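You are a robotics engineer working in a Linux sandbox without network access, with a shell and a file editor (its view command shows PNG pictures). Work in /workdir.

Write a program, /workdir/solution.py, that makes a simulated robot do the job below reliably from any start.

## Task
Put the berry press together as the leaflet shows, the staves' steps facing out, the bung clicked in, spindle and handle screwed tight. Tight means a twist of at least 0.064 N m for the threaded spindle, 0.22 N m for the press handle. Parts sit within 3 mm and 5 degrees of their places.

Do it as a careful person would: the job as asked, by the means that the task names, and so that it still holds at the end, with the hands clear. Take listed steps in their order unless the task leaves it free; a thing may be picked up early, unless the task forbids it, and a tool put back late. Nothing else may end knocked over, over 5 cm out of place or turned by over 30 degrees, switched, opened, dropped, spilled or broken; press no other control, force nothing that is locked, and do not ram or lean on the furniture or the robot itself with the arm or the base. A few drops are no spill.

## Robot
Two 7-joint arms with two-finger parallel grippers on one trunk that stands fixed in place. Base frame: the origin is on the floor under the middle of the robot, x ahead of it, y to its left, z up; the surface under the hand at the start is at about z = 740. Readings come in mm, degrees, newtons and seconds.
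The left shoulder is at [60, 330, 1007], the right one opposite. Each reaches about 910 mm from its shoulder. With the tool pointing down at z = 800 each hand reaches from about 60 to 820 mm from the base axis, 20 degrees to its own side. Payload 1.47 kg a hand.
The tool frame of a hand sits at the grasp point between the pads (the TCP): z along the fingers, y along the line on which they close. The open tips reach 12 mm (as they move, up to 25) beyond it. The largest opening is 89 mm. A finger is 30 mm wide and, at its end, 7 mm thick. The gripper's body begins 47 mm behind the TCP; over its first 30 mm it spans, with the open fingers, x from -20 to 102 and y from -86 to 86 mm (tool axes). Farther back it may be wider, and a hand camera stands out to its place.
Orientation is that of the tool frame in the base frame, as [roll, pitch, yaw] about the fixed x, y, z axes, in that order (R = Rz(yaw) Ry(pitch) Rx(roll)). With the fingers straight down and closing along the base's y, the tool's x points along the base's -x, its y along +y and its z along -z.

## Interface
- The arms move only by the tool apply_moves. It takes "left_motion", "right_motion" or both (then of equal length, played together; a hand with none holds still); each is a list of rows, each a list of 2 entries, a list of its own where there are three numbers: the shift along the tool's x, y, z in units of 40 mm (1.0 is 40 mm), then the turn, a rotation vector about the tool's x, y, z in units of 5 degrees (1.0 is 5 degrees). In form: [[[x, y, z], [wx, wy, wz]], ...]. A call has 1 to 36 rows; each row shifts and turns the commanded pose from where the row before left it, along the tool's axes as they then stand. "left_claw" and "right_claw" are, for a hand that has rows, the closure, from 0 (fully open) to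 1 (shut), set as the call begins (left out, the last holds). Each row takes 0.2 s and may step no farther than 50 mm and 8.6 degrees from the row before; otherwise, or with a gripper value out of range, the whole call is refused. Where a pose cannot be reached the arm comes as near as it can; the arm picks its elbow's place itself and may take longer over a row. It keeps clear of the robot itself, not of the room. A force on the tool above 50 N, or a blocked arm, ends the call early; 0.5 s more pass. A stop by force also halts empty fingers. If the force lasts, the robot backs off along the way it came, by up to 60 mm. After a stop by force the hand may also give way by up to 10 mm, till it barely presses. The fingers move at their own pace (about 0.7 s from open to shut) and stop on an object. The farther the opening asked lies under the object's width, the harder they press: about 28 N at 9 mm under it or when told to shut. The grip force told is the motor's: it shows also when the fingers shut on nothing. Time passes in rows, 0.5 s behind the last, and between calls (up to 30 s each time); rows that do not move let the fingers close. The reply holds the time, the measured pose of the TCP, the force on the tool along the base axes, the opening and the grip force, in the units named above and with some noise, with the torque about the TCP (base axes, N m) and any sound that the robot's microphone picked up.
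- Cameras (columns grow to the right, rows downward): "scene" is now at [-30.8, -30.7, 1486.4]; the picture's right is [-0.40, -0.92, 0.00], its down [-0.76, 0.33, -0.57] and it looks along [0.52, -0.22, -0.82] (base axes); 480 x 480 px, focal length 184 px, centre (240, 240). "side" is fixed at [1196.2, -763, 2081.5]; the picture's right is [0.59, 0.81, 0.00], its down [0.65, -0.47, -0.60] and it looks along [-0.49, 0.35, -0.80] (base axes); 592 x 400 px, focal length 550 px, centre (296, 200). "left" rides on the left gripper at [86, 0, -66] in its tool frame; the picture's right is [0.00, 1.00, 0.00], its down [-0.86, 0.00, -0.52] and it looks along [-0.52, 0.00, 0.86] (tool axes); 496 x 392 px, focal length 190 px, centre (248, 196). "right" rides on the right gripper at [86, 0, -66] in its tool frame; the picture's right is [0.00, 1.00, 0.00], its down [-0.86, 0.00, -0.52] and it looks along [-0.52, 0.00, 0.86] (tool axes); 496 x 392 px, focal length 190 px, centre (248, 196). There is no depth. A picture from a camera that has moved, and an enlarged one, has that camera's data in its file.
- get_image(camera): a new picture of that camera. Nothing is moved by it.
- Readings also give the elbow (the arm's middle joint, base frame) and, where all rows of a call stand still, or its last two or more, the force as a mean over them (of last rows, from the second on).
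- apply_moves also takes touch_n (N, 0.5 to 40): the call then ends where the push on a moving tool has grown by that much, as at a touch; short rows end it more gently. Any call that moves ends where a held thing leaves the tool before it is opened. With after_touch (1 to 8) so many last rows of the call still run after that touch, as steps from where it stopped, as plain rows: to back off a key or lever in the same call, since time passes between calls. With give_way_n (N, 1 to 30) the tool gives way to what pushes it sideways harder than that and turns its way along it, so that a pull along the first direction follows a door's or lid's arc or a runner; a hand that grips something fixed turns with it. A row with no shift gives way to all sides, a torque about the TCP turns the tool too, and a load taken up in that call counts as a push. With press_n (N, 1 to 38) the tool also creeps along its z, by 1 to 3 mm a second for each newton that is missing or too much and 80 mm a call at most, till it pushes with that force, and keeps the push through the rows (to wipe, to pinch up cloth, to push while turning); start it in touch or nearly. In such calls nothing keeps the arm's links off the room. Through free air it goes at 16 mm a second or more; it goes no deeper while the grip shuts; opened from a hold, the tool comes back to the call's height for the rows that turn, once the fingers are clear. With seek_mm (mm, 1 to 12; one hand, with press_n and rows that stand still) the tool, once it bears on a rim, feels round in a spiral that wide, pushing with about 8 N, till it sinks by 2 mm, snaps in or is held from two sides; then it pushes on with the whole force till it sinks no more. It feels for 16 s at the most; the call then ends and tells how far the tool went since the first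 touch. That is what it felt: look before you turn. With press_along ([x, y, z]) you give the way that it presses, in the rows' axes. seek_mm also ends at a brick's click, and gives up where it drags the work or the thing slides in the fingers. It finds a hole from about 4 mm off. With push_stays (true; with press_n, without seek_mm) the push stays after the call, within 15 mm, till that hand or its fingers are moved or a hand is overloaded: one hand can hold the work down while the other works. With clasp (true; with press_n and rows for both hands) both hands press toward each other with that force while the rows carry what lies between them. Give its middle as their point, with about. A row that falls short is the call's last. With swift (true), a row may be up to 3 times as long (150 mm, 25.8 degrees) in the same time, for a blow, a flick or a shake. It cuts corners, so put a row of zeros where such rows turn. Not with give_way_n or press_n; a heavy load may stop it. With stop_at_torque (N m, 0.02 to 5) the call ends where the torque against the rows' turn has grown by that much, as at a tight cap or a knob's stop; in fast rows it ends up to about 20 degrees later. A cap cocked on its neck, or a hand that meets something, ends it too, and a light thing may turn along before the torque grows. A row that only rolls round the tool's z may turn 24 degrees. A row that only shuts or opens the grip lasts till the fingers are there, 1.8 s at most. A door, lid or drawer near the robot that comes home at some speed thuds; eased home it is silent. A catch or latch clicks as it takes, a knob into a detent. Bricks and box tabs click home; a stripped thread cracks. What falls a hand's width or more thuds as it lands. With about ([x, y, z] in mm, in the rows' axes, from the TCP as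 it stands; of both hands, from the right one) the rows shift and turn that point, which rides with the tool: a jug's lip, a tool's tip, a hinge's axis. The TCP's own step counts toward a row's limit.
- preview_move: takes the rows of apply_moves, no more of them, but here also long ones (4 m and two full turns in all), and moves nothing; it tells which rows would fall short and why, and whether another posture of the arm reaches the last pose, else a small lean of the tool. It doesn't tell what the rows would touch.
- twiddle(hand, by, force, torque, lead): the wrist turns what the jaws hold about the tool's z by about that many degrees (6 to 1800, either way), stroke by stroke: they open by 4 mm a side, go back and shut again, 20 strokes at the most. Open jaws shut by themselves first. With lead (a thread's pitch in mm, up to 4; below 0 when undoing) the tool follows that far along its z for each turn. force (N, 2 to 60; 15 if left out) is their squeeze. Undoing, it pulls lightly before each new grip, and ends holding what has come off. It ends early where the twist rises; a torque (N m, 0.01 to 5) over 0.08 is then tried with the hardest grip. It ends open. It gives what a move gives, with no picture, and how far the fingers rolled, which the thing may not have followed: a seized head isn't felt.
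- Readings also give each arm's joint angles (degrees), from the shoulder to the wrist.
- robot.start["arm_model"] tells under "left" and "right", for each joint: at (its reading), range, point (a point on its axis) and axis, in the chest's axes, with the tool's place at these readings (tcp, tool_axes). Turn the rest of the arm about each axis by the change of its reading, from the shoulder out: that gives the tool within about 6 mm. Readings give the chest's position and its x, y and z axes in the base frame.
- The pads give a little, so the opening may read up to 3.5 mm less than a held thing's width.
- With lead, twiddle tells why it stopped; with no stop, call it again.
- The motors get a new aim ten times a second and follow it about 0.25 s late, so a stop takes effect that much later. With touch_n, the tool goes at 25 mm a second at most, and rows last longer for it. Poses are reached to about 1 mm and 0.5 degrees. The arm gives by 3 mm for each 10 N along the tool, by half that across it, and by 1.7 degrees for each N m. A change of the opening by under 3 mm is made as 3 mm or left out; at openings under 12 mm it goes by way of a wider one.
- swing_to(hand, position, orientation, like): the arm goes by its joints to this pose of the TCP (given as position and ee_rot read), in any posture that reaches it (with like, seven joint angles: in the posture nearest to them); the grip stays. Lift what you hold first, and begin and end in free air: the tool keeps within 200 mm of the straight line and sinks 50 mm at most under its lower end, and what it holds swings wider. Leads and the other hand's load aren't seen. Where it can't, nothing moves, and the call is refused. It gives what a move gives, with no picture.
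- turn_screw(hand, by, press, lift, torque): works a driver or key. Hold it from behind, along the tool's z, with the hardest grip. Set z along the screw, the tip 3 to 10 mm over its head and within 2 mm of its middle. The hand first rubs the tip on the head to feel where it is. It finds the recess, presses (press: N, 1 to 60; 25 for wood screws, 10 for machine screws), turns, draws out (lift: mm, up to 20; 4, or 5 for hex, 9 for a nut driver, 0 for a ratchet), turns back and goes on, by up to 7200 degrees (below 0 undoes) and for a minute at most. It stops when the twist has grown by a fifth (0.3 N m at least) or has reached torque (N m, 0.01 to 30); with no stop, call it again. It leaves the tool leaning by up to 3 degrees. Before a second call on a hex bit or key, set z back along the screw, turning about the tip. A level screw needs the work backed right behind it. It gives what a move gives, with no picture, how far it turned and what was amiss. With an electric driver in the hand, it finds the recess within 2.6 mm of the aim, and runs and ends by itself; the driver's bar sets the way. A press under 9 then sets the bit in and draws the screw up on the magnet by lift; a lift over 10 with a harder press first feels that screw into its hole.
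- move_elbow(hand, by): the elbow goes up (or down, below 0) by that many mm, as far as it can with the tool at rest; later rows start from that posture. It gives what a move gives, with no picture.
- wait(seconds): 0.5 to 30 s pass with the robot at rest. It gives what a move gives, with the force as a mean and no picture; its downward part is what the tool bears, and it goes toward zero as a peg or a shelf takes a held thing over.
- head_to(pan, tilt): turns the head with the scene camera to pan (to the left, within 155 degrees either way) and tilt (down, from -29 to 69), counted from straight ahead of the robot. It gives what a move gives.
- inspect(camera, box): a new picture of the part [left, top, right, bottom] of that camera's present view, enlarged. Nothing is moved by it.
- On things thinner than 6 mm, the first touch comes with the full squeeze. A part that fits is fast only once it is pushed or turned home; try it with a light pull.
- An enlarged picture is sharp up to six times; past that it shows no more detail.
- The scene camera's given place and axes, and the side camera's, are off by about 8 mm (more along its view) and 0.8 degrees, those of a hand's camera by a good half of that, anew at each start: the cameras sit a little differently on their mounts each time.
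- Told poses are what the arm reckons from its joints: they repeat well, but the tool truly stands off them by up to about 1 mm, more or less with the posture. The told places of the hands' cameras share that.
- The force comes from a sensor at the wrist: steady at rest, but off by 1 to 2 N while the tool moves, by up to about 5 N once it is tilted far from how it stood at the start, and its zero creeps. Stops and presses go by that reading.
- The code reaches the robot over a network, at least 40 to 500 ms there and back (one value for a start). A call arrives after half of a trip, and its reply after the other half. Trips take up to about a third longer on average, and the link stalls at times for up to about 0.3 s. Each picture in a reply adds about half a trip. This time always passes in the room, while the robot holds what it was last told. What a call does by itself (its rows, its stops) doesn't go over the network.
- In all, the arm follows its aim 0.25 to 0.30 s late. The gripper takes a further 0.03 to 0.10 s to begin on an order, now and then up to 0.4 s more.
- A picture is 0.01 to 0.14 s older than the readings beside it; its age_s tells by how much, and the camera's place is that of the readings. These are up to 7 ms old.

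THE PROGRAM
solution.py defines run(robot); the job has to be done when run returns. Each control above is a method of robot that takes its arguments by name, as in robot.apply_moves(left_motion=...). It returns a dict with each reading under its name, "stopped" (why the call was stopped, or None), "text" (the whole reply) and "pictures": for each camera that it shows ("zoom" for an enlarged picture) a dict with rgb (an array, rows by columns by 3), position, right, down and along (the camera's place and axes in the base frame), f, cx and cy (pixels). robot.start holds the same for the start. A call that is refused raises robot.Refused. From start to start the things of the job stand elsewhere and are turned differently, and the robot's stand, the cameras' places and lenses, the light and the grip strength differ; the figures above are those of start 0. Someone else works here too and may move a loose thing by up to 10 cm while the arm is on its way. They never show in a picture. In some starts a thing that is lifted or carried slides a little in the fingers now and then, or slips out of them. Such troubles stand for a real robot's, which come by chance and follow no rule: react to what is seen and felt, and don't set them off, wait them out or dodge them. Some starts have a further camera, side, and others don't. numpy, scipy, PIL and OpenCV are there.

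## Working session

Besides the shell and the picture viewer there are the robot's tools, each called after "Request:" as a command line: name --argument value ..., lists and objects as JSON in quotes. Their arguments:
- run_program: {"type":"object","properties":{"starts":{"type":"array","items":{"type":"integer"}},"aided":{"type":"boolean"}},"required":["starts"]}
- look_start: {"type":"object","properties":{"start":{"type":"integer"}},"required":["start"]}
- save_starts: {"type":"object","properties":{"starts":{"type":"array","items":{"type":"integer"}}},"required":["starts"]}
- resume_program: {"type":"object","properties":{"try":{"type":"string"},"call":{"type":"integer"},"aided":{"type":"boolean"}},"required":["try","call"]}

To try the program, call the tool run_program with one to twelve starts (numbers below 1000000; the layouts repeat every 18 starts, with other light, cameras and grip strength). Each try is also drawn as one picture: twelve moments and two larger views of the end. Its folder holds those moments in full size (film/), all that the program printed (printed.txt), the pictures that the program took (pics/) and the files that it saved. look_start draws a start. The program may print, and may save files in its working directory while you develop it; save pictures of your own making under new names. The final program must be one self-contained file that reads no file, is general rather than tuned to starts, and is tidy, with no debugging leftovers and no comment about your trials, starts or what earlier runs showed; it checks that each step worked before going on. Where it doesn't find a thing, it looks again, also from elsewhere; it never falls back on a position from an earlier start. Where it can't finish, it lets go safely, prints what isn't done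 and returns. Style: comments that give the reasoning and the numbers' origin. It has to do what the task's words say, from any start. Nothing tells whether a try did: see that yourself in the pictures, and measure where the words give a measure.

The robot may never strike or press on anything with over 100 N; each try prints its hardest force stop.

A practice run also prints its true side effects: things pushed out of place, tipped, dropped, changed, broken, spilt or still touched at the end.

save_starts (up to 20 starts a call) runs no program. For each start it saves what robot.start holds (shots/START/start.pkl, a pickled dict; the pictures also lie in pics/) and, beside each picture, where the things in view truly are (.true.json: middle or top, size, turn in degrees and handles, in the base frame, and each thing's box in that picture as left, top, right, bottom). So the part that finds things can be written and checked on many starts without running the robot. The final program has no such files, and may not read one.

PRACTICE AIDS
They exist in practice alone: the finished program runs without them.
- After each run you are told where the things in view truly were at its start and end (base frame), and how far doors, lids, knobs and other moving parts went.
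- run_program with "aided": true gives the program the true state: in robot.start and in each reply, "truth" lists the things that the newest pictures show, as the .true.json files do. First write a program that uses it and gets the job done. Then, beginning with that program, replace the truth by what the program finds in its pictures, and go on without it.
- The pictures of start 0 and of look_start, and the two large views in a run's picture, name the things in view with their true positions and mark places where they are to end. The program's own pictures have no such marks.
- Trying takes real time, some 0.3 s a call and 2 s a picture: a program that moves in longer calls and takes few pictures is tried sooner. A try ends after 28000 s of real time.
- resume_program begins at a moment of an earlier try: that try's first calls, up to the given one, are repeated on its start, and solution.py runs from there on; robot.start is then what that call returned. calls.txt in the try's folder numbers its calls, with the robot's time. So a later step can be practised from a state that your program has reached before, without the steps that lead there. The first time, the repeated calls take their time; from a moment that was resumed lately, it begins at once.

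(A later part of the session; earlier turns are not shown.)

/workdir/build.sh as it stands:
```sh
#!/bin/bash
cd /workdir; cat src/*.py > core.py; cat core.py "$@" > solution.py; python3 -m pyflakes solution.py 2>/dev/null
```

```bash
cd /workdir && cat src/f_job.py dev/rec.py dev/main_survey.py
```

```text
# ----------------------------------------------------------------------------------- job

HIGH = TABLE + 345                  # the hands clear the leaflet, the tallest thing, by 50 mm
AREA = (200, -900), (920, 480)      # where on the table the arms could reach anything


class Job:
    def __init__(self, robot):
        self.robot = robot
        self.right, self.left = Arm(robot, 'right'), Arm(robot, 'left')
        self.things = []
        self.base = None

    def park(self, arm):
        spot = shift(310, 520 * arm.sign, HIGH)
        arm.move(tool_pose(spot[:3, 3], arm.azimuth(spot) + 180 - 90 * arm.sign))

    def learn_table_colour(self, arm, picture):
        """Colours are judged against the table's, which cancels the light and the camera."""
        x, y = np.meshgrid(np.arange(280, 680, 10), np.arange(-700, 350, 10))
        points = np.c_[x.ravel(), y.ravel(), np.full(x.size, TABLE)]
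        seen = picture.shows(points, (), picture.open_view())
        arm.table_colour = np.median(picture.colours(points[seen]), 0)

    def find_base(self):
        arm = self.right
        arm.move(raised(arm.tool, HIGH - arm.tool[2, 3]), opening=FULL_OPENING)
        for y in (-250, 0, -500):
            arm.move(tool_pose((440, y, HIGH), 180, 20))
            picture = arm.picture()
            self.learn_table_colour(arm, picture)
            found = search(BASE, TopView([picture], *AREA), [], number=3, height_slack=25)
            print([(round(f[0], 2), f[1].pose[:3, 3].round(), f[2].round(2)) for f in found])
            self.base = found[0][1]
            self.things.append(self.base)
            return

    def calibrate(self, arm, views):
        base, known = self.base, self.base.pose
        pictures, places = [], []
        for pose in views:
            arm.move(pose)
            picture = arm.close_up(carry(known, (0, 0, 30)), 140)
            base.pose = known
            score = fit([base], [picture], self.things, (24, 24, 24, 0, 0, 5))
            print('view', round(score, 2), base.pose[:3, 3].round(1))
            pictures.append(picture)
            places.append(base.pose[:3, 3])
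        rates = np.vstack([np.c_[np.eye(3), -picture.camera[:3, :3]] for picture in pictures])
        solution = np.linalg.lstsq(rates, np.concatenate(places), rcond=None)[0]
        base.pose = shift(*solution[:3] - base.pose[:3, 3]) @ base.pose
        arm.mount = arm.mount @ shift(*solution[3:])
        print(solution.round(1))
        for _ in range(2):
            score = fit([base], pictures, self.things, (3, 3, 3, 0, 0, 2),
                        mount_spread=(3, 3, 3, 1, 1, 1), search=False)
            print(round(score, 2), base.pose[:3, 3].round(2), arm.mount[:3, 3].round(2), rotation_vector(arm.mount).round(2))
        print(choose_lookalike([base], pictures, self.things, 1), rotation_vector(base.pose).round(1))

    def start(self):
        self.park(self.left)
        self.find_base()
        middle = carry(self.base.pose, (0, 0, 30))
        middle[2] = TABLE + 30
        self.calibrate(self.right, [self.right.aim(middle, *view) for view in (
            (380, 215, 31), (255, 270, 0), (255, 180, 8), (245, 140, 31), (255, 80, 0))])
        self.right.move(raised(self.right.tool, HIGH - self.right.tool[2, 3]))
        for y in (-560, -250, 60):
            self.right.move(tool_pose((440, y, HIGH), 180, 20))
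            self.right.quarters()

# ---- dev only: record pictures
import pickle
RAW=[]
_init=Picture.__init__
def _rec(self,arm,data):
    _init(self,arm,data);self.index=len(RAW)
    RAW.append(dict(data=dict(data),side=arm.side,opening=arm.opening,tool=arm.tool,mount=arm.mount,table=arm.table_colour,truth=arm.reply.get('truth')))
Picture.__init__=_rec
def dump(**kw): pickle.dump(dict(raw=RAW,**kw),open('shots.pkl','wb'))
def run(robot):
    job=Job(robot)
    try: job.start()
    finally: dump(base=job.base.pose)
```

View /workdir/start0/pics/000_scene.png

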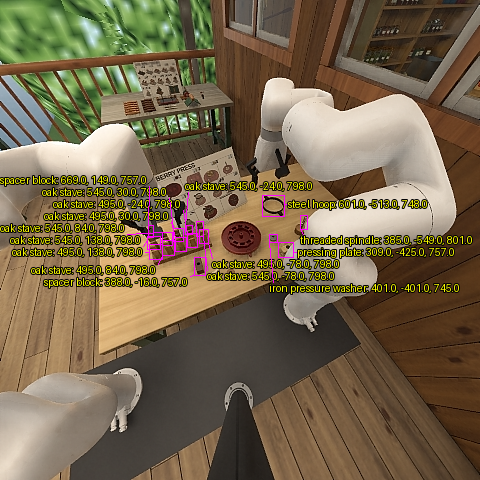

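```bash
cd /workdir && ls runs runs/020_start0 runs/020_start0/pics | head -80; cat mont.py; cat pr.sh; ls shots/0 shots/0/pics; cat shots/0/pics/000_right.true.json | head -c 1500
```

```text
runs:
002_start0
003_start0
004_start0
005_start0
006_start0
007_start0
008_start0
009_start0
010_start0
011_start0
012_start0
013_start0
014_start0
015_start0
016_start0
017_start0
018_start0
019_start0
020_start0
020_start22

runs/020_start0:
calls.txt
film
film.png
pics
printed.txt
shots.pkl
solution.py

runs/020_start0/pics:
000_left.json
000_left.png
000_right.json
000_right.png
000_scene.json
000_scene.png
000_side.json
000_side.png
005_right.json
005_right.png
008_zoom.json
008_zoom.png
010_zoom.json
010_zoom.png
013_zoom.json
013_zoom.png
015_zoom.json
015_zoom.png
018_zoom.json
018_zoom.png
022_zoom.json
022_zoom.png
023_zoom.json
023_zoom.png
024_zoom.json
024_zoom.png
025_zoom.json
025_zoom.png
027_zoom.json
027_zoom.png
028_zoom.json
028_zoom.png
029_zoom.json
029_zoom.png
030_zoom.json
030_zoom.png
033_zoom.json
033_zoom.png
034_zoom.json
034_zoom.png
035_zoom.json
035_zoom.png
036_zoom.json
036_zoom.png
import sys
from PIL import Image, ImageDraw
def mont(files,out,cols=3,scale=1.0,labels=None,crop=None):
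    ims=[Image.open(f).convert('RGB') if isinstance(f,str) else Image.fromarray(f) for f in files]
    if crop: ims=[i.crop(crop) for i in ims]
    ims=[i.resize((int(i.width*scale),int(i.height*scale)),Image.LANCZOS) for i in ims]
    w=max(i.width for i in ims);h=max(i.height for i in ims)
    rows=(len(ims)+cols-1)//cols
    M=Image.new('RGB',(w*cols,h*rows))
    for k,i in enumerate(ims):
        M.paste(i,((k%cols)*w,(k//cols)*h))
        l=labels[k] if labels else (files[k][-28:] if isinstance(files[k],str) else str(k))
        ImageDraw.Draw(M).text(((k%cols)*w+2,(k//cols)*h+2),l,fill=(0,255,255))
    M.save(out)
if __name__=='__main__':
    mont(sys.argv[4:],sys.argv[1],int(sys.argv[2]),float(sys.argv[3]))
#!/bin/bash
d=${1:-$(ls -d runs/* | tail -1)}
sed 's/\(right\|left\) joints allow[^]]*\]//; s/stopped in row.*asked;.*got/TOUCH/' $d/printed.txt | cut -c1-${2:-230}
shots/0:
pics
start.pkl

shots/0/pics:
000_left.json
000_left.png
000_left.true.json
000_right.json
000_right.png
000_right.true.json
000_scene.json
000_scene.png
000_scene.true.json
000_side.json
000_side.png
000_side.true.json
{"time_s": 0.0, "things": [{"name": "oak stave", "centre": [495.0, 138.0, 798.0], "size": [15.0, 24.0, 105.0], "yaw": 180.0, "tilt": 0, "foot_top_z": [746.0, 851.0], "box": [487, 148, 496, 154]}, {"name": "oak stave", "centre": [495.0, 84.0, 798.0], "size": [15.0, 24.0, 105.0], "yaw": 180.0, "tilt": 0, "foot_top_z": [746.0, 851.0], "box": [460, 147, 496, 168]}, {"name": "oak stave", "centre": [495.0, 30.0, 798.0], "size": [15.0, 24.0, 105.0], "yaw": 180.0, "tilt": 0, "foot_top_z": [746.0, 851.0], "box": [432, 147, 490, 172]}, {"name": "oak stave", "centre": [495.0, -24.0, 798.0], "size": [15.0, 24.0, 105.0], "yaw": 180.0, "tilt": 0, "foot_top_z": [746.0, 851.0], "box": [405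, 147, 456, 172]}, {"name": "oak stave", "centre": [495.0, -78.0, 798.0], "size": [15.0, 24.0, 105.0], "yaw": 180.0, "tilt": 0, "foot_top_z": [746.0, 851.0], "box": [377, 147, 423, 171]}, {"name": "oak stave", "centre": [545.0, 138.0, 798.0], "size": [15.0, 24.0, 105.0], "yaw": 180.0, "tilt": 0, "foot_top_z": [746.0, 851.0], "box": [471, 172, 496, 189]}, {"name": "oak stave", "centre": [545.0, 84.0, 798.0], "size": [15.0, 24.0, 105.0], "yaw": 180.0, "tilt": 0, "foot_top_z": [746.0, 851.0], "box": [445, 171, 496, 198]}, {"name": "oak stave", "centre": [545.0, 30.0, 798.0], "size": [15.0, 24.0, 105.0], "yaw": 180.0, "tilt": 0, "foot_top_z": [746.0, 851.0], "box": [419, 171, 471, 198]}, {"name": "oak stave", "centre": [545.0, -24.0, 798.0], "size": [15.0, 24.0, 105.0], "yaw": 180.0, "tilt": 0, "foot_top_z": [7
```

```bash
cd /workdir && python3 mont.py m.png 4 0.55 runs/020_start22/pics/0{22,23,24,25,27,28,29,30,33,34,35,36}_zoom.png 2>&1 | tail -1; ls runs/020_start22/pics/*.png | tr '\n' ' '; cat runs/020_start22/printed.txt; cat runs/020_start22/calls.txt | cut -c1-150
```

```text
FileNotFoundError: [Errno 2] No such file or directory: 'runs/020_start22/pics/022_zoom.png'
runs/020_start22/pics/000_left.png runs/020_start22/pics/000_right.png runs/020_start22/pics/000_scene.png runs/020_start22/pics/000_side.png runs/020_start22/pics/006_right.png runs/020_start22/pics/009_zoom.png runs/020_start22/pics/011_zoom.png runs/020_start22/pics/014_zoom.png runs/020_start22/pics/016_zoom.png runs/020_start22/pics/019_zoom.png runs/020_start22/pics/023_zoom.png runs/020_start22/pics/024_zoom.png runs/020_start22/pics/025_zoom.png runs/020_start22/pics/026_zoom.png runs/020_start22/pics/028_zoom.png runs/020_start22/pics/029_zoom.png runs/020_start22/pics/030_zoom.png runs/020_start22/pics/032_zoom.png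 runs/020_start22/pics/034_zoom.png runs/020_start22/pics/035_zoom.png runs/020_start22/pics/036_zoom.png runs/020_start22/pics/037_zoom.png [(0.55, array([ 501., -148.,  727.]), array([-0.47, -0.76, -0.46], dtype=float32)), (0.47, array([ 501., -153.,  734.]), array([-0.49, -0.77, -0.46], dtype=float32)), (0.35, array([ 488., -166.,  715.]), array([-0.47, -0.73, -0.41], dtype=float32))]
view 0.73 [ 501.7 -151.4  733.5]
view 0.75 [ 503.7 -154.7  736.8]
view 0.73 [ 499.3 -148.   736. ]
view 0.6 [ 502.2 -146.3  723. ]
view 0.71 [ 506.  -143.3  736.8]
[ 5.051e+02 -1.491e+02  7.356e+02  5.000e-01 -4.900e+00 -4.100e+00]
0.74 [ 504.42 -148.91  739.78] [ 3.02 -2.52 -5.95] [ 0.17 -0.5   0.4 ]
0.74 [ 504.4  -148.9   739.94] [ 3.12 -2.32 -6.12] [ 0.19 -0.52  0.5 ]
0.8113276965090155 [  0.    0.  178.9]
1 4.1 s apply_moves
2 5.6 s apply_moves
3 11.4 s apply_moves
4 11.7 s get_image
5 17.0 s apply_moves
6 17.2 s inspect
7 20.6 s apply_moves
8 20.9 s inspect
9 24.7 s apply_moves
10 24.9 s inspect
11 27.7 s apply_moves
12 28.0 s inspect
13 31.5 s apply_moves
14 31.8 s inspect
15 34.8 s apply_moves
16 38.7 s apply_moves
17 39.0 s inspect
18 39.4 s inspect
19 39.9 s inspect
20 40.3 s inspect
21 42.7 s apply_moves
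22 43.0 s inspect
23 43.4 s inspect
24 43.9 s inspect
25 44.3 s inspect
26 46.6 s apply_moves
27 46.9 s inspect
28 47.4 s inspect
29 47.8 s inspect
30 48.2 s inspect
```

```bash
cd /workdir && python3 mont.py m.png 4 0.55 runs/020_start22/pics/0{23,24,25,26,28,29,30,32,34,35,36,37}_zoom.png
```

```text
(no output)
```

View /workdir/m.png

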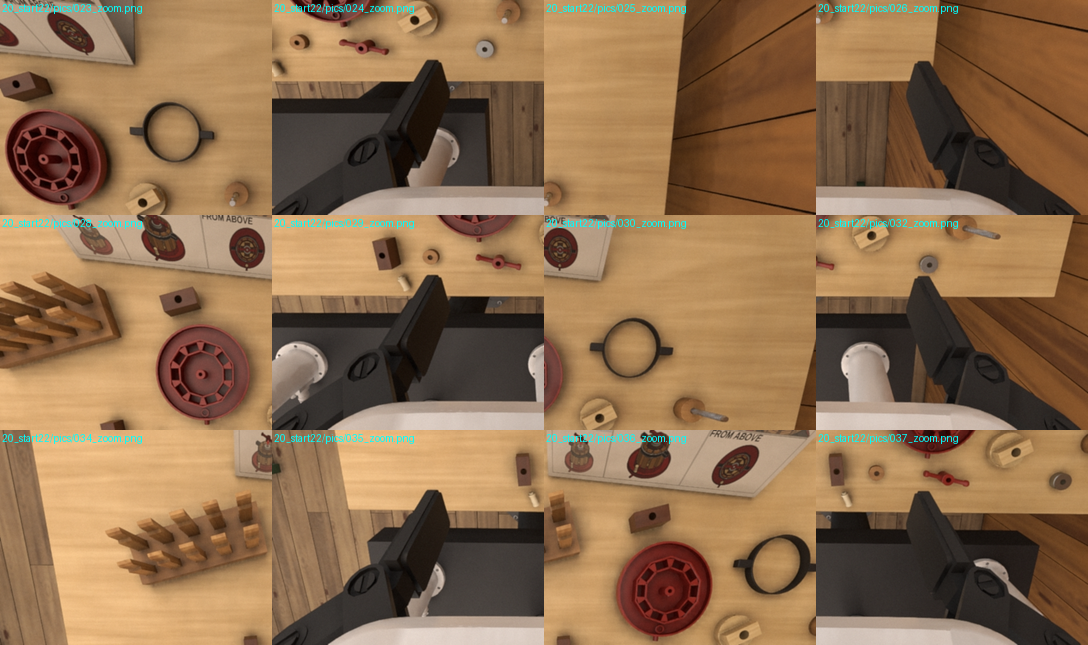

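```bash
cd /workdir && sed -i 's/self.right.move(tool_pose((440, y, HIGH), 180, 20))/self.right.move(tool_pose((450, y, HIGH), 180, 28))/' src/f_job.py && sed -i 's/^            print(\[(round(f\[0\].*$//; s/^            print(.view.*$//; s/^        print(solution.round(1))$//' src/f_job.py && ./build.sh dev/rec.py dev/main_survey.py
```

```text
(no output)
```

Request:
run_program --starts '[1,2,3,5,6,7,8,9,12,13]' --aided true

```text
start 1: the program ran to its end; ended at 55 s after 30 calls; force stops 0; side effects: none; picture: runs/021_start1/film.png
truly, at the start (base frame, mm): oak stave middle [391.0, 158.0, 798.0], turned 174.0 degrees; oak stave middle [384.0, 104.0, 798.0], turned 174.0 degrees; oak stave middle [378.0, 51.0, 798.0], turned 174.0 degrees; oak stave middle [372.0, -3.0, 798.0], turned 174.0 degrees; oak stave middle [366.0, -57.0, 798.0], turned 174.0 degrees; oak stave middle [440.0, 152.0, 798.0], turned 174.0 degrees; oak stave middle [434.0, 99.0, 798.0], turned 174.0 degrees; oak stave middle [428.0, 45.0, 798.0], turned 174.0 degrees; oak stave middle [422.0, -9.0, 798.0], turned 174.0 degrees; oak stave middle [416.0, -62.0, 798.0], turned 174.0 degrees; steel hoop middle [467.0, -511.0, 748.0], turned 6.0 degrees; pressing plate middle [293.0, -537.0, 757.0], turned 146.0 degrees; spacer block middle [633.0, 118.0, 757.0], turned 19.0 degrees; spacer block middle [268.0, 7.0, 757.0], turned -117.0 degrees; iron pressure washer middle [467.0, -638.0, 745.0], turned 105.0 degrees; threaded spindle middle [379.0, -649.0, 801.0], turned -87.0 degrees
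truly, at the end (base frame, mm): oak stave middle [391.0, 158.0, 798.0], turned 174.0 degrees; oak stave middle [384.0, 104.0, 798.0], turned 174.0 degrees; oak stave middle [378.0, 51.0, 798.0], turned 174.0 degrees; oak stave middle [372.0, -3.0, 798.0], turned 174.0 degrees; oak stave middle [366.0, -57.0, 798.0], turned 174.0 degrees; oak stave middle [440.0, 152.0, 798.0], turned 174.0 degrees; oak stave middle [434.0, 99.0, 798.0], turned 174.0 degrees; oak stave middle [428.0, 45.0, 798.0], turned 174.0 degrees; oak stave middle [422.0, -9.0, 798.0], turned 174.0 degrees; oak stave middle [416.0, -62.0, 798.0], turned 174.0 degrees; steel hoop middle [467.0, -511.0, 748.0], turned 6.0 degrees; pressing plate middle [293.0, -537.0, 757.0], turned 146.0 degrees; spacer block middle [633.0, 118.0, 757.0], turned 19.0 degrees; spacer block middle [268.0, 7.0, 757.0], turned -117.0 degrees; iron pressure washer middle [467.0, -638.0, 745.0], turned 105.0 degrees; threaded spindle middle [379.0, -649.0, 801.0], turned -87.0 degrees
0.77 [ 454.7  -250.49  739.99] [ 3.26 -3.2   3.75] [-0.11 -0.45  0.65]
0.77 [ 454.69 -250.49  740.09] [ 3.32 -3.07  3.64] [-0.09 -0.46  0.73]
0.8529221757895797 [  0.    0.  179.6]

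start 2: the program ran to its end; ended at 43 s after 30 calls; force stops 0; side effects: none; picture: runs/021_start2/film.png
truly, at the start (base frame, mm): oak stave middle [556.0, 119.0, 798.0], turned -165.0 degrees; oak stave middle [569.0, 67.0, 798.0], turned -165.0 degrees; oak stave middle [583.0, 14.0, 798.0], turned -165.0 degrees; oak stave middle [597.0, -38.0, 798.0], turned -165.0 degrees; oak stave middle [610.0, -90.0, 798.0], turned -165.0 degrees; oak stave middle [604.0, 132.0, 798.0], turned -165.0 degrees; oak stave middle [618.0, 79.0, 798.0], turned -165.0 degrees; oak stave middle [631.0, 27.0, 798.0], turned -165.0 degrees; oak stave middle [645.0, -25.0, 798.0], turned -165.0 degrees; oak stave middle [659.0, -77.0, 798.0], turned -165.0 degrees; steel hoop middle [629.0, -480.0, 748.0], turned -87.0 degrees; pressing plate middle [455.0, -448.0, 757.0], turned 157.0 degrees; spacer block middle [456.0, -28.0, 757.0], turned 29.0 degrees; spacer block middle [616.0, 260.0, 757.0], turned 154.0 degrees; iron pressure washer middle [400.0, -567.0, 745.0], turned -132.0 degrees; threaded spindle middle [547.0, -679.0, 801.0], turned -55.0 degrees
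truly, at the end (base frame, mm): oak stave middle [556.0, 119.0, 798.0], turned -165.0 degrees; oak stave middle [569.0, 67.0, 798.0], turned -165.0 degrees; oak stave middle [583.0, 14.0, 798.0], turned -165.0 degrees; oak stave middle [597.0, -38.0, 798.0], turned -165.0 degrees; oak stave middle [610.0, -90.0, 798.0], turned -165.0 degrees; oak stave middle [604.0, 132.0, 798.0], turned -165.0 degrees; oak stave middle [618.0, 79.0, 798.0], turned -165.0 degrees; oak stave middle [631.0, 27.0, 798.0], turned -165.0 degrees; oak stave middle [645.0, -25.0, 798.0], turned -165.0 degrees; oak stave middle [659.0, -77.0, 798.0], turned -165.0 degrees; steel hoop middle [629.0, -480.0, 748.0], turned -87.0 degrees; pressing plate middle [455.0, -448.0, 757.0], turned 157.0 degrees; spacer block middle [456.0, -28.0, 757.0], turned 29.0 degrees; spacer block middle [616.0, 260.0, 757.0], turned 154.0 degrees; iron pressure washer middle [400.0, -567.0, 745.0], turned -132.0 degrees; threaded spindle middle [547.0, -679.0, 801.0], turned -55.0 degrees
0.6 [ 555.72 -251.36  734.29] [2.   0.21 5.82] [-0.77  0.21 -1.79]
0.76 [ 555.37 -251.36  738.69] [2.31 3.73 3.88] [-0.34  0.14 -0.38]
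0.844506476646207 [  -0.    -0.  -179.4]

start 3: the program ran to its end; ended at 53 s after 30 calls; force stops 0; side effects: none; picture: runs/021_start3/film.png
truly, at the start (base frame, mm): oak stave middle [544.0, 147.0, 798.0], turned 175.0 degrees; oak stave middle [540.0, 93.0, 798.0], turned 175.0 degrees; oak stave middle [535.0, 39.0, 798.0], turned 175.0 degrees; oak stave middle [531.0, -15.0, 798.0], turned 175.0 degrees; oak stave middle [526.0, -69.0, 798.0], turned 175.0 degrees; oak stave middle [594.0, 143.0, 798.0], turned 175.0 degrees; oak stave middle [590.0, 89.0, 798.0], turned 175.0 degrees; oak stave middle [585.0, 35.0, 798.0], turned 175.0 degrees; oak stave middle [581.0, -19.0, 798.0], turned 175.0 degrees; oak stave middle [576.0, -73.0, 798.0], turned 175.0 degrees; steel hoop middle [561.0, -489.0, 748.0], turned 19.0 degrees; pressing plate middle [324.0, -375.0, 757.0], turned -23.0 degrees; spacer block middle [316.0, 1.0, 757.0], turned 70.0 degrees; spacer block middle [453.0, 82.0, 757.0], turned 124.0 degrees; iron pressure washer middle [331.0, -526.0, 745.0], turned 168.0 degrees; threaded spindle middle [477.0, -685.0, 801.0], turned -108.0 degrees
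truly, at the end (base frame, mm): oak stave middle [544.0, 147.0, 798.0], turned 175.0 degrees; oak stave middle [540.0, 93.0, 798.0], turned 175.0 degrees; oak stave middle [535.0, 39.0, 798.0], turned 175.0 degrees; oak stave middle [531.0, -15.0, 798.0], turned 175.0 degrees; oak stave middle [526.0, -69.0, 798.0], turned 175.0 degrees; oak stave middle [594.0, 143.0, 798.0], turned 175.0 degrees; oak stave middle [590.0, 89.0, 798.0], turned 175.0 degrees; oak stave middle [585.0, 35.0, 798.0], turned 175.0 degrees; oak stave middle [581.0, -19.0, 798.0], turned 175.0 degrees; oak stave middle [576.0, -73.0, 798.0], turned 175.0 degrees; steel hoop middle [561.0, -489.0, 748.0], turned 19.0 degrees; pressing plate middle [324.0, -375.0, 757.0], turned -23.0 degrees; spacer block middle [316.0, 1.0, 757.0], turned 70.0 degrees; spacer block middle [453.0, 82.0, 757.0], turned 124.0 degrees; iron pressure washer middle [331.0, -526.0, 745.0], turned 168.0 degrees; threaded spindle middle [477.0, -685.0, 801.0], turned -108.0 degrees
0.77 [ 505.82 -250.15  739.37] [ 1.01  2.08 -3.11] [-0.27  0.05  0.47]
0.77 [ 505.81 -250.14  739.39] [ 1.02  2.1  -3.13] [-0.27  0.05  0.53]
0.8487749762611801 [  0.    0.  179.6]

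start 5: the program ran to its end; ended at 42 s after 30 calls; force stops 0; side effects: none; picture: runs/021_start5/film.png
truly, at the start (base frame, mm): oak stave middle [545.0, 120.0, 798.0], turned 179.0 degrees; oak stave middle [543.0, 66.0, 798.0], turned 179.0 degrees; oak stave middle [542.0, 12.0, 798.0], turned 179.0 degrees; oak stave middle [541.0, -42.0, 798.0], turned 179.0 degrees; oak stave middle [539.0, -96.0, 798.0], turned 179.0 degrees; oak stave middle [595.0, 119.0, 798.0], turned 179.0 degrees; oak stave middle [593.0, 65.0, 798.0], turned 179.0 degrees; oak stave middle [592.0, 11.0, 798.0], turned 179.0 degrees; oak stave middle [591.0, -43.0, 798.0], turned 179.0 degrees; oak stave middle [589.0, -97.0, 798.0], turned 179.0 degrees; steel hoop middle [564.0, -525.0, 748.0], turned -89.0 degrees; pressing plate middle [402.0, -513.0, 757.0], turned 8.0 degrees; spacer block middle [709.0, 49.0, 757.0], turned -152.0 degrees; spacer block middle [460.0, -86.0, 757.0], turned 116.0 degrees; iron pressure washer middle [310.0, -525.0, 745.0], turned -44.0 degrees; threaded spindle middle [488.0, -712.0, 801.0], turned -59.0 degrees
truly, at the end (base frame, mm): oak stave middle [545.0, 120.0, 798.0], turned 179.0 degrees; oak stave middle [543.0, 66.0, 798.0], turned 179.0 degrees; oak stave middle [542.0, 12.0, 798.0], turned 179.0 degrees; oak stave middle [541.0, -42.0, 798.0], turned 179.0 degrees; oak stave middle [539.0, -96.0, 798.0], turned 179.0 degrees; oak stave middle [595.0, 119.0, 798.0], turned 179.0 degrees; oak stave middle [593.0, 65.0, 798.0], turned 179.0 degrees; oak stave middle [592.0, 11.0, 798.0], turned 179.0 degrees; oak stave middle [591.0, -43.0, 798.0], turned 179.0 degrees; oak stave middle [589.0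, -97.0, 798.0], turned 179.0 degrees; steel hoop middle [564.0, -525.0, 748.0], turned -89.0 degrees; pressing plate middle [402.0, -513.0, 757.0], turned 8.0 degrees; spacer block middle [709.0, 49.0, 757.0], turned -152.0 degrees; spacer block middle [460.0, -86.0, 757.0], turned 116.0 degrees; iron pressure washer middle [310.0, -525.0, 745.0], turned -44.0 degrees; threaded spindle middle [488.0, -712.0, 801.0], turned -59.0 degrees
0.77 [ 505.09 -300.97  738.73] [ 0.08 -2.14 -8.97] [ 0.19 -0.09 -0.49]
0.77 [ 505.08 -300.96  738.79] [ 0.08 -2.07 -9.04] [ 0.2  -0.09 -0.53]
0.8483952441258455 [  0.    0.  179.7]

start 6: the program ran to its end; ended at 43 s after 30 calls; force stops 0; side effects: none; picture: runs/021_start6/film.png
truly, at the start (base frame, mm): oak stave middle [598.0, 285.0, 798.0], turned -170.0 degrees; oak stave middle [607.0, 232.0, 798.0], turned -170.0 degrees; oak stave middle [616.0, 179.0, 798.0], turned -170.0 degrees; oak stave middle [625.0, 125.0, 798.0], turned -170.0 degrees; oak stave middle [634.0, 72.0, 798.0], turned -170.0 degrees; oak stave middle [647.0, 294.0, 798.0], turned -170.0 degrees; oak stave middle [656.0, 240.0, 798.0], turned -170.0 degrees; oak stave middle [665.0, 187.0, 798.0], turned -170.0 degrees; oak stave middle [674.0, 134.0, 798.0], turned -170.0 degrees; oak stave middle [683.0, 81.0, 798.0], turned -170.0 degrees; steel hoop middle [721.0, -418.0, 748.0], turned 97.0 degrees; pressing plate middle [519.0, -338.0, 757.0], turned -169.0 degrees; spacer block middle [440.0, -250.0, 757.0], turned -177.0 degrees; spacer block middle [489.0, 224.0, 757.0], turned -19.0 degrees; iron pressure washer middle [430.0, -460.0, 745.0], turned -164.0 degrees; threaded spindle middle [650.0, -574.0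, 801.0], turned -79.0 degrees
truly, at the end (base frame, mm): oak stave middle [598.0, 285.0, 798.0], turned -170.0 degrees; oak stave middle [607.0, 232.0, 798.0], turned -170.0 degrees; oak stave middle [616.0, 179.0, 798.0], turned -170.0 degrees; oak stave middle [625.0, 125.0, 798.0], turned -170.0 degrees; oak stave middle [634.0, 72.0, 798.0], turned -170.0 degrees; oak stave middle [647.0, 294.0, 798.0], turned -170.0 degrees; oak stave middle [656.0, 240.0, 798.0], turned -170.0 degrees; oak stave middle [665.0, 187.0, 798.0], turned -170.0 degrees; oak stave middle [674.0, 134.0, 798.0], turned -170.0 degrees; oak stave middle [683.0, 81.0, 798.0], turned -170.0 degrees; steel hoop middle [721.0, -418.0, 748.0], turned 97.0 degrees; pressing plate middle [519.0, -338.0, 757.0], turned -169.0 degrees; spacer block middle [440.0, -250.0, 757.0], turned -177.0 degrees; spacer block middle [489.0, 224.0, 757.0], turned -19.0 degrees; iron pressure washer middle [430.0, -460.0, 745.0], turned -164.0 degrees; threaded spindle middle [650.0, -574.0, 801.0], turned -79.0 degrees
0.73 [ 605.44 -149.49  740.17] [-1.3  -2.07  2.37] [-0.58  0.27  0.17]
0.73 [ 605.42 -149.48  740.33] [-1.32 -1.97  2.22] [-0.57  0.27  0.2 ]
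0.809641692380753 [  -0.    -0.  -179.9]

start 7: the program ran to its end; ended at 41 s after 30 calls; force stops 0; side effects: none; picture: runs/021_start7/film.png
truly, at the start (base frame, mm): oak stave middle [596.0, 221.0, 798.0], turned -179.0 degrees; oak stave middle [597.0, 167.0, 798.0], turned -179.0 degrees; oak stave middle [597.0, 113.0, 798.0], turned -179.0 degrees; oak stave middle [598.0, 59.0, 798.0], turned -179.0 degrees; oak stave middle [599.0, 5.0, 798.0], turned -179.0 degrees; oak stave middle [646.0, 222.0, 798.0], turned -179.0 degrees; oak stave middle [647.0, 168.0, 798.0], turned -179.0 degrees; oak stave middle [647.0, 114.0, 798.0], turned -179.0 degrees; oak stave middle [648.0, 60.0, 798.0], turned -179.0 degrees; oak stave middle [649.0, 6.0, 798.0], turned -179.0 degrees; steel hoop middle [541.0, -346.0, 748.0], turned 1.0 degrees; pressing plate middle [389.0, -315.0, 757.0], turned -174.0 degrees; spacer block middle [362.0, 160.0, 757.0], turned -73.0 degrees; spacer block middle [371.0, 44.0, 757.0], turned 148.0 degrees; iron pressure washer middle [357.0, -536.0, 745.0], turned -2.0 degrees; threaded spindle middle [492.0, -466.0, 801.0], turned -65.0 degrees
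truly, at the end (base frame, mm): oak stave middle [596.0, 221.0, 798.0], turned -179.0 degrees; oak stave middle [597.0, 167.0, 798.0], turned -179.0 degrees; oak stave middle [597.0, 113.0, 798.0], turned -179.0 degrees; oak stave middle [598.0, 59.0, 798.0], turned -179.0 degrees; oak stave middle [599.0, 5.0, 798.0], turned -179.0 degrees; oak stave middle [646.0, 222.0, 798.0], turned -179.0 degrees; oak stave middle [647.0, 168.0, 798.0], turned -179.0 degrees; oak stave middle [647.0, 114.0, 798.0], turned -179.0 degrees; oak stave middle [648.0, 60.0, 798.0], turned -179.0 degrees; oak stave middle [649.0, 6.0, 798.0], turned -179.0 degrees; steel hoop middle [541.0, -346.0, 748.0], turned 1.0 degrees; pressing plate middle [389.0, -315.0, 757.0], turned -174.0 degrees; spacer block middle [362.0, 160.0, 757.0], turned -73.0 degrees; spacer block middle [371.0, 44.0, 757.0], turned 148.0 degrees; iron pressure washer middle [357.0, -536.0, 745.0], turned -2.0 degrees; threaded spindle middle [492.0, -466.0, 801.0], turned -65.0 degrees
0.76 [ 504.78 -150.22  738.09] [-0.71  1.03 -0.37] [ 0.04  0.39 -0.08]
0.76 [ 504.77 -150.2   738.19] [-0.72  1.15 -0.46] [ 0.06  0.39 -0.08]
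0.835380785326928 [  -0.    -0.  -179.9]

start 8: the program ran to its end; ended at 41 s after 30 calls; force stops 0; side effects: none; picture: runs/021_start8/film.png
truly, at the start (base frame, mm): oak stave middle [498.0, 204.0, 798.0], turned -165.0 degrees; oak stave middle [512.0, 152.0, 798.0], turned -165.0 degrees; oak stave middle [525.0, 100.0, 798.0], turned -165.0 degrees; oak stave middle [539.0, 47.0, 798.0], turned -165.0 degrees; oak stave middle [553.0, -5.0, 798.0], turned -165.0 degrees; oak stave middle [547.0, 217.0, 798.0], turned -165.0 degrees; oak stave middle [560.0, 165.0, 798.0], turned -165.0 degrees; oak stave middle [574.0, 112.0, 798.0], turned -165.0 degrees; oak stave middle [587.0, 60.0, 798.0], turned -165.0 degrees; oak stave middle [601.0, 8.0, 798.0], turned -165.0 degrees; steel hoop middle [652.0, -446.0, 748.0], turned -22.0 degrees; pressing plate middle [321.0, -495.0, 757.0], turned 104.0 degrees; spacer block middle [333.0, -4.0, 757.0], turned -158.0 degrees; spacer block middle [662.0, 110.0, 757.0], turned -88.0 degrees; iron pressure washer middle [656.0, -246.0, 745.0], turned 172.0 degrees; threaded spindle middle [453.0, -561.0, 801.0], turned -110.0 degrees
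truly, at the end (base frame, mm): oak stave middle [498.0, 204.0, 798.0], turned -165.0 degrees; oak stave middle [512.0, 152.0, 798.0], turned -165.0 degrees; oak stave middle [525.0, 100.0, 798.0], turned -165.0 degrees; oak stave middle [539.0, 47.0, 798.0], turned -165.0 degrees; oak stave middle [553.0, -5.0, 798.0], turned -165.0 degrees; oak stave middle [547.0, 217.0, 798.0], turned -165.0 degrees; oak stave middle [560.0, 165.0, 798.0], turned -165.0 degrees; oak stave middle [574.0, 112.0, 798.0], turned -165.0 degrees; oak stave middle [587.0, 60.0, 798.0], turned -165.0 degrees; oak stave middle [601.0, 8.0, 798.0], turned -165.0 degrees; steel hoop middle [652.0, -446.0, 748.0], turned -22.0 degrees; pressing plate middle [321.0, -495.0, 757.0], turned 104.0 degrees; spacer block middle [333.0, -4.0, 757.0], turned -158.0 degrees; spacer block middle [662.0, 110.0, 757.0], turned -88.0 degrees; iron pressure washer middle [656.0, -246.0, 745.0], turned 172.0 degrees; threaded spindle middle [453.0, -561.0, 801.0], turned -110.0 degrees
0.77 [ 505.   -199.29  739.51] [ 0.5   2.54 -9.05] [-0.06  0.26 -0.25]
0.77 [ 504.99 -199.28  739.63] [ 0.49  2.69 -9.17] [-0.04  0.26 -0.27]
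0.8420489093092164 [  0.   0. 180.]

start 9: the program ran to its end; ended at 42 s after 30 calls; force stops 0; side effects: none; picture: runs/021_start9/film.png
truly, at the start (base frame, mm): oak stave middle [594.0, 253.0, 798.0], turned -170.0 degrees; oak stave middle [603.0, 200.0, 798.0], turned -170.0 degrees; oak stave middle [612.0, 147.0, 798.0], turned -170.0 degrees; oak stave middle [621.0, 93.0, 798.0], turned -170.0 degrees; oak stave middle [631.0, 40.0, 798.0], turned -170.0 degrees; oak stave middle [643.0, 261.0, 798.0], turned -170.0 degrees; oak stave middle [652.0, 208.0, 798.0], turned -170.0 degrees; oak stave middle [661.0, 155.0, 798.0], turned -170.0 degrees; oak stave middle [671.0, 102.0, 798.0], turned -170.0 degrees; oak stave middle [680.0, 49.0, 798.0], turned -170.0 degrees; steel hoop middle [643.0, -350.0, 748.0], turned -10.0 degrees; pressing plate middle [654.0, -533.0, 757.0], turned 95.0 degrees; spacer block middle [513.0, 262.0, 757.0], turned -71.0 degrees; spacer block middle [512.0, 80.0, 757.0], turned -54.0 degrees; iron pressure washer middle [426.0, -529.0, 745.0], turned 129.0 degrees; threaded spindle middle [534.0, -497.0, 801.0], turned -114.0 degrees
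truly, at the end (base frame, mm): oak stave middle [594.0, 253.0, 798.0], turned -170.0 degrees; oak stave middle [603.0, 200.0, 798.0], turned -170.0 degrees; oak stave middle [612.0, 147.0, 798.0], turned -170.0 degrees; oak stave middle [621.0, 93.0, 798.0], turned -170.0 degrees; oak stave middle [631.0, 40.0, 798.0], turned -170.0 degrees; oak stave middle [643.0, 261.0, 798.0], turned -170.0 degrees; oak stave middle [652.0, 208.0, 798.0], turned -170.0 degrees; oak stave middle [661.0, 155.0, 798.0], turned -170.0 degrees; oak stave middle [671.0, 102.0, 798.0], turned -170.0 degrees; oak stave middle [680.0, 49.0, 798.0], turned -170.0 degrees; steel hoop middle [643.0, -350.0, 748.0], turned -10.0 degrees; pressing plate middle [654.0, -533.0, 757.0], turned 95.0 degrees; spacer block middle [513.0, 262.0, 757.0], turned -71.0 degrees; spacer block middle [512.0, 80.0, 757.0], turned -54.0 degrees; iron pressure washer middle [426.0, -529.0, 745.0], turned 129.0 degrees; threaded spindle middle [534.0, -497.0, 801.0], turned -114.0 degrees
0.76 [ 555.53 -149.28  739.23] [ 1.65 -0.63  0.15] [-0.04  0.26  0.16]
0.76 [ 555.52 -149.26  739.4 ] [ 1.65 -0.44 -0.03] [-0.02  0.26  0.2 ]
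0.8417291372592751 [  0.    0.  179.8]

start 12: the program ran to its end; ended at 48 s after 30 calls; force stops 0; side effects: none; picture: runs/021_start12/film.png
truly, at the start (base frame, mm): oak stave middle [601.0, 229.0, 798.0], turned 170.0 degrees; oak stave middle [592.0, 176.0, 798.0], turned 170.0 degrees; oak stave middle [582.0, 123.0, 798.0], turned 170.0 degrees; oak stave middle [572.0, 70.0, 798.0], turned 170.0 degrees; oak stave middle [562.0, 16.0, 798.0], turned 170.0 degrees; oak stave middle [651.0, 220.0, 798.0], turned 170.0 degrees; oak stave middle [641.0, 167.0, 798.0], turned 170.0 degrees; oak stave middle [631.0, 114.0, 798.0], turned 170.0 degrees; oak stave middle [621.0, 60.0, 798.0], turned 170.0 degrees; oak stave middle [612.0, 7.0, 798.0], turned 170.0 degrees; steel hoop middle [787.0, -523.0, 748.0], turned -101.0 degrees; pressing plate middle [382.0, -439.0, 757.0], turned -73.0 degrees; spacer block middle [384.0, 95.0, 757.0], turned 108.0 degrees; spacer block middle [497.0, 145.0, 757.0], turned 103.0 degrees; iron pressure washer middle [682.0, -348.0, 745.0], turned 177.0 degrees; threaded spindle middle [589.0, -593.0, 801.0], turned -54.0 degrees
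truly, at the end (base frame, mm): oak stave middle [601.0, 229.0, 798.0], turned 170.0 degrees; oak stave middle [592.0, 176.0, 798.0], turned 170.0 degrees; oak stave middle [582.0, 123.0, 798.0], turned 170.0 degrees; oak stave middle [572.0, 70.0, 798.0], turned 170.0 degrees; oak stave middle [562.0, 16.0, 798.0], turned 170.0 degrees; oak stave middle [651.0, 220.0, 798.0], turned 170.0 degrees; oak stave middle [641.0, 167.0, 798.0], turned 170.0 degrees; oak stave middle [631.0, 114.0, 798.0], turned 170.0 degrees; oak stave middle [621.0, 60.0, 798.0], turned 170.0 degrees; oak stave middle [612.0, 7.0, 798.0], turned 170.0 degrees; steel hoop middle [787.0, -523.0, 748.0], turned -101.0 degrees; pressing plate middle [382.0, -439.0, 757.0], turned -73.0 degrees; spacer block middle [384.0, 95.0, 757.0], turned 108.0 degrees; spacer block middle [497.0, 145.0, 757.0], turned 103.0 degrees; iron pressure washer middle [682.0, -348.0, 745.0], turned 177.0 degrees; threaded spindle middle [589.0, -593.0, 801.0], turned -54.0 degrees
0.77 [ 554.81 -198.98  739.27] [ 3.66 -0.11 -0.64] [-0.12 -0.57  0.13]
0.77 [ 554.8  -198.97  739.33] [ 3.72 -0.03 -0.7 ] [-0.11 -0.59  0.17]
0.8509056039521612 [  0.    0.  179.8]

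start 13: the program ran to its end; ended at 49 s after 30 calls; force stops 0; side effects: none; picture: runs/021_start13/film.png
truly, at the start (base frame, mm): oak stave middle [419.0, 235.0, 798.0], turned -173.0 degrees; oak stave middle [426.0, 182.0, 798.0], turned -173.0 degrees; oak stave middle [433.0, 128.0, 798.0], turned -173.0 degrees; oak stave middle [440.0, 74.0, 798.0], turned -173.0 degrees; oak stave middle [447.0, 21.0, 798.0], turned -173.0 degrees; oak stave middle [469.0, 242.0, 798.0], turned -173.0 degrees; oak stave middle [476.0, 188.0, 798.0], turned -173.0 degrees; oak stave middle [483.0, 134.0, 798.0], turned -173.0 degrees; oak stave middle [490.0, 81.0, 798.0], turned -173.0 degrees; oak stave middle [497.0, 27.0, 798.0], turned -173.0 degrees; steel hoop middle [543.0, -433.0, 748.0], turned -103.0 degrees; pressing plate middle [403.0, -361.0, 757.0], turned -7.0 degrees; spacer block middle [274.0, 75.0, 757.0], turned -133.0 degrees; spacer block middle [278.0, -271.0, 757.0], turned 5.0 degrees; iron pressure washer middle [309.0, -504.0, 745.0], turned 13.0 degrees; threaded spindle middle [377.0, -577.0, 801.0], turned -91.0 degrees
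truly, at the end (base frame, mm): oak stave middle [419.0, 235.0, 798.0], turned -173.0 degrees; oak stave middle [426.0, 182.0, 798.0], turned -173.0 degrees; oak stave middle [433.0, 128.0, 798.0], turned -173.0 degrees; oak stave middle [440.0, 74.0, 798.0], turned -173.0 degrees; oak stave middle [447.0, 21.0, 798.0], turned -173.0 degrees; oak stave middle [469.0, 242.0, 798.0], turned -173.0 degrees; oak stave middle [476.0, 188.0, 798.0], turned -173.0 degrees; oak stave middle [483.0, 134.0, 798.0], turned -173.0 degrees; oak stave middle [490.0, 81.0, 798.0], turned -173.0 degrees; oak stave middle [497.0, 27.0, 798.0], turned -173.0 degrees; steel hoop middle [543.0, -433.0, 748.0], turned -103.0 degrees; pressing plate middle [403.0, -361.0, 757.0], turned -7.0 degrees; spacer block middle [274.0, 75.0, 757.0], turned -133.0 degrees; spacer block middle [278.0, -271.0, 757.0], turned 5.0 degrees; iron pressure washer middle [309.0, -504.0, 745.0], turned 13.0 degrees; threaded spindle middle [377.0, -577.0, 801.0], turned -91.0 degrees
0.77 [ 454.73 -200.11  739.9 ] [ 3.93 -1.86 -0.5 ] [-0.11 -0.27  0.  ]
0.77 [ 454.72 -200.1   739.98] [ 3.97 -1.77 -0.57] [-0.1  -0.28  0.02]
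0.8507679781668379 [  0.   0. 180.]
```

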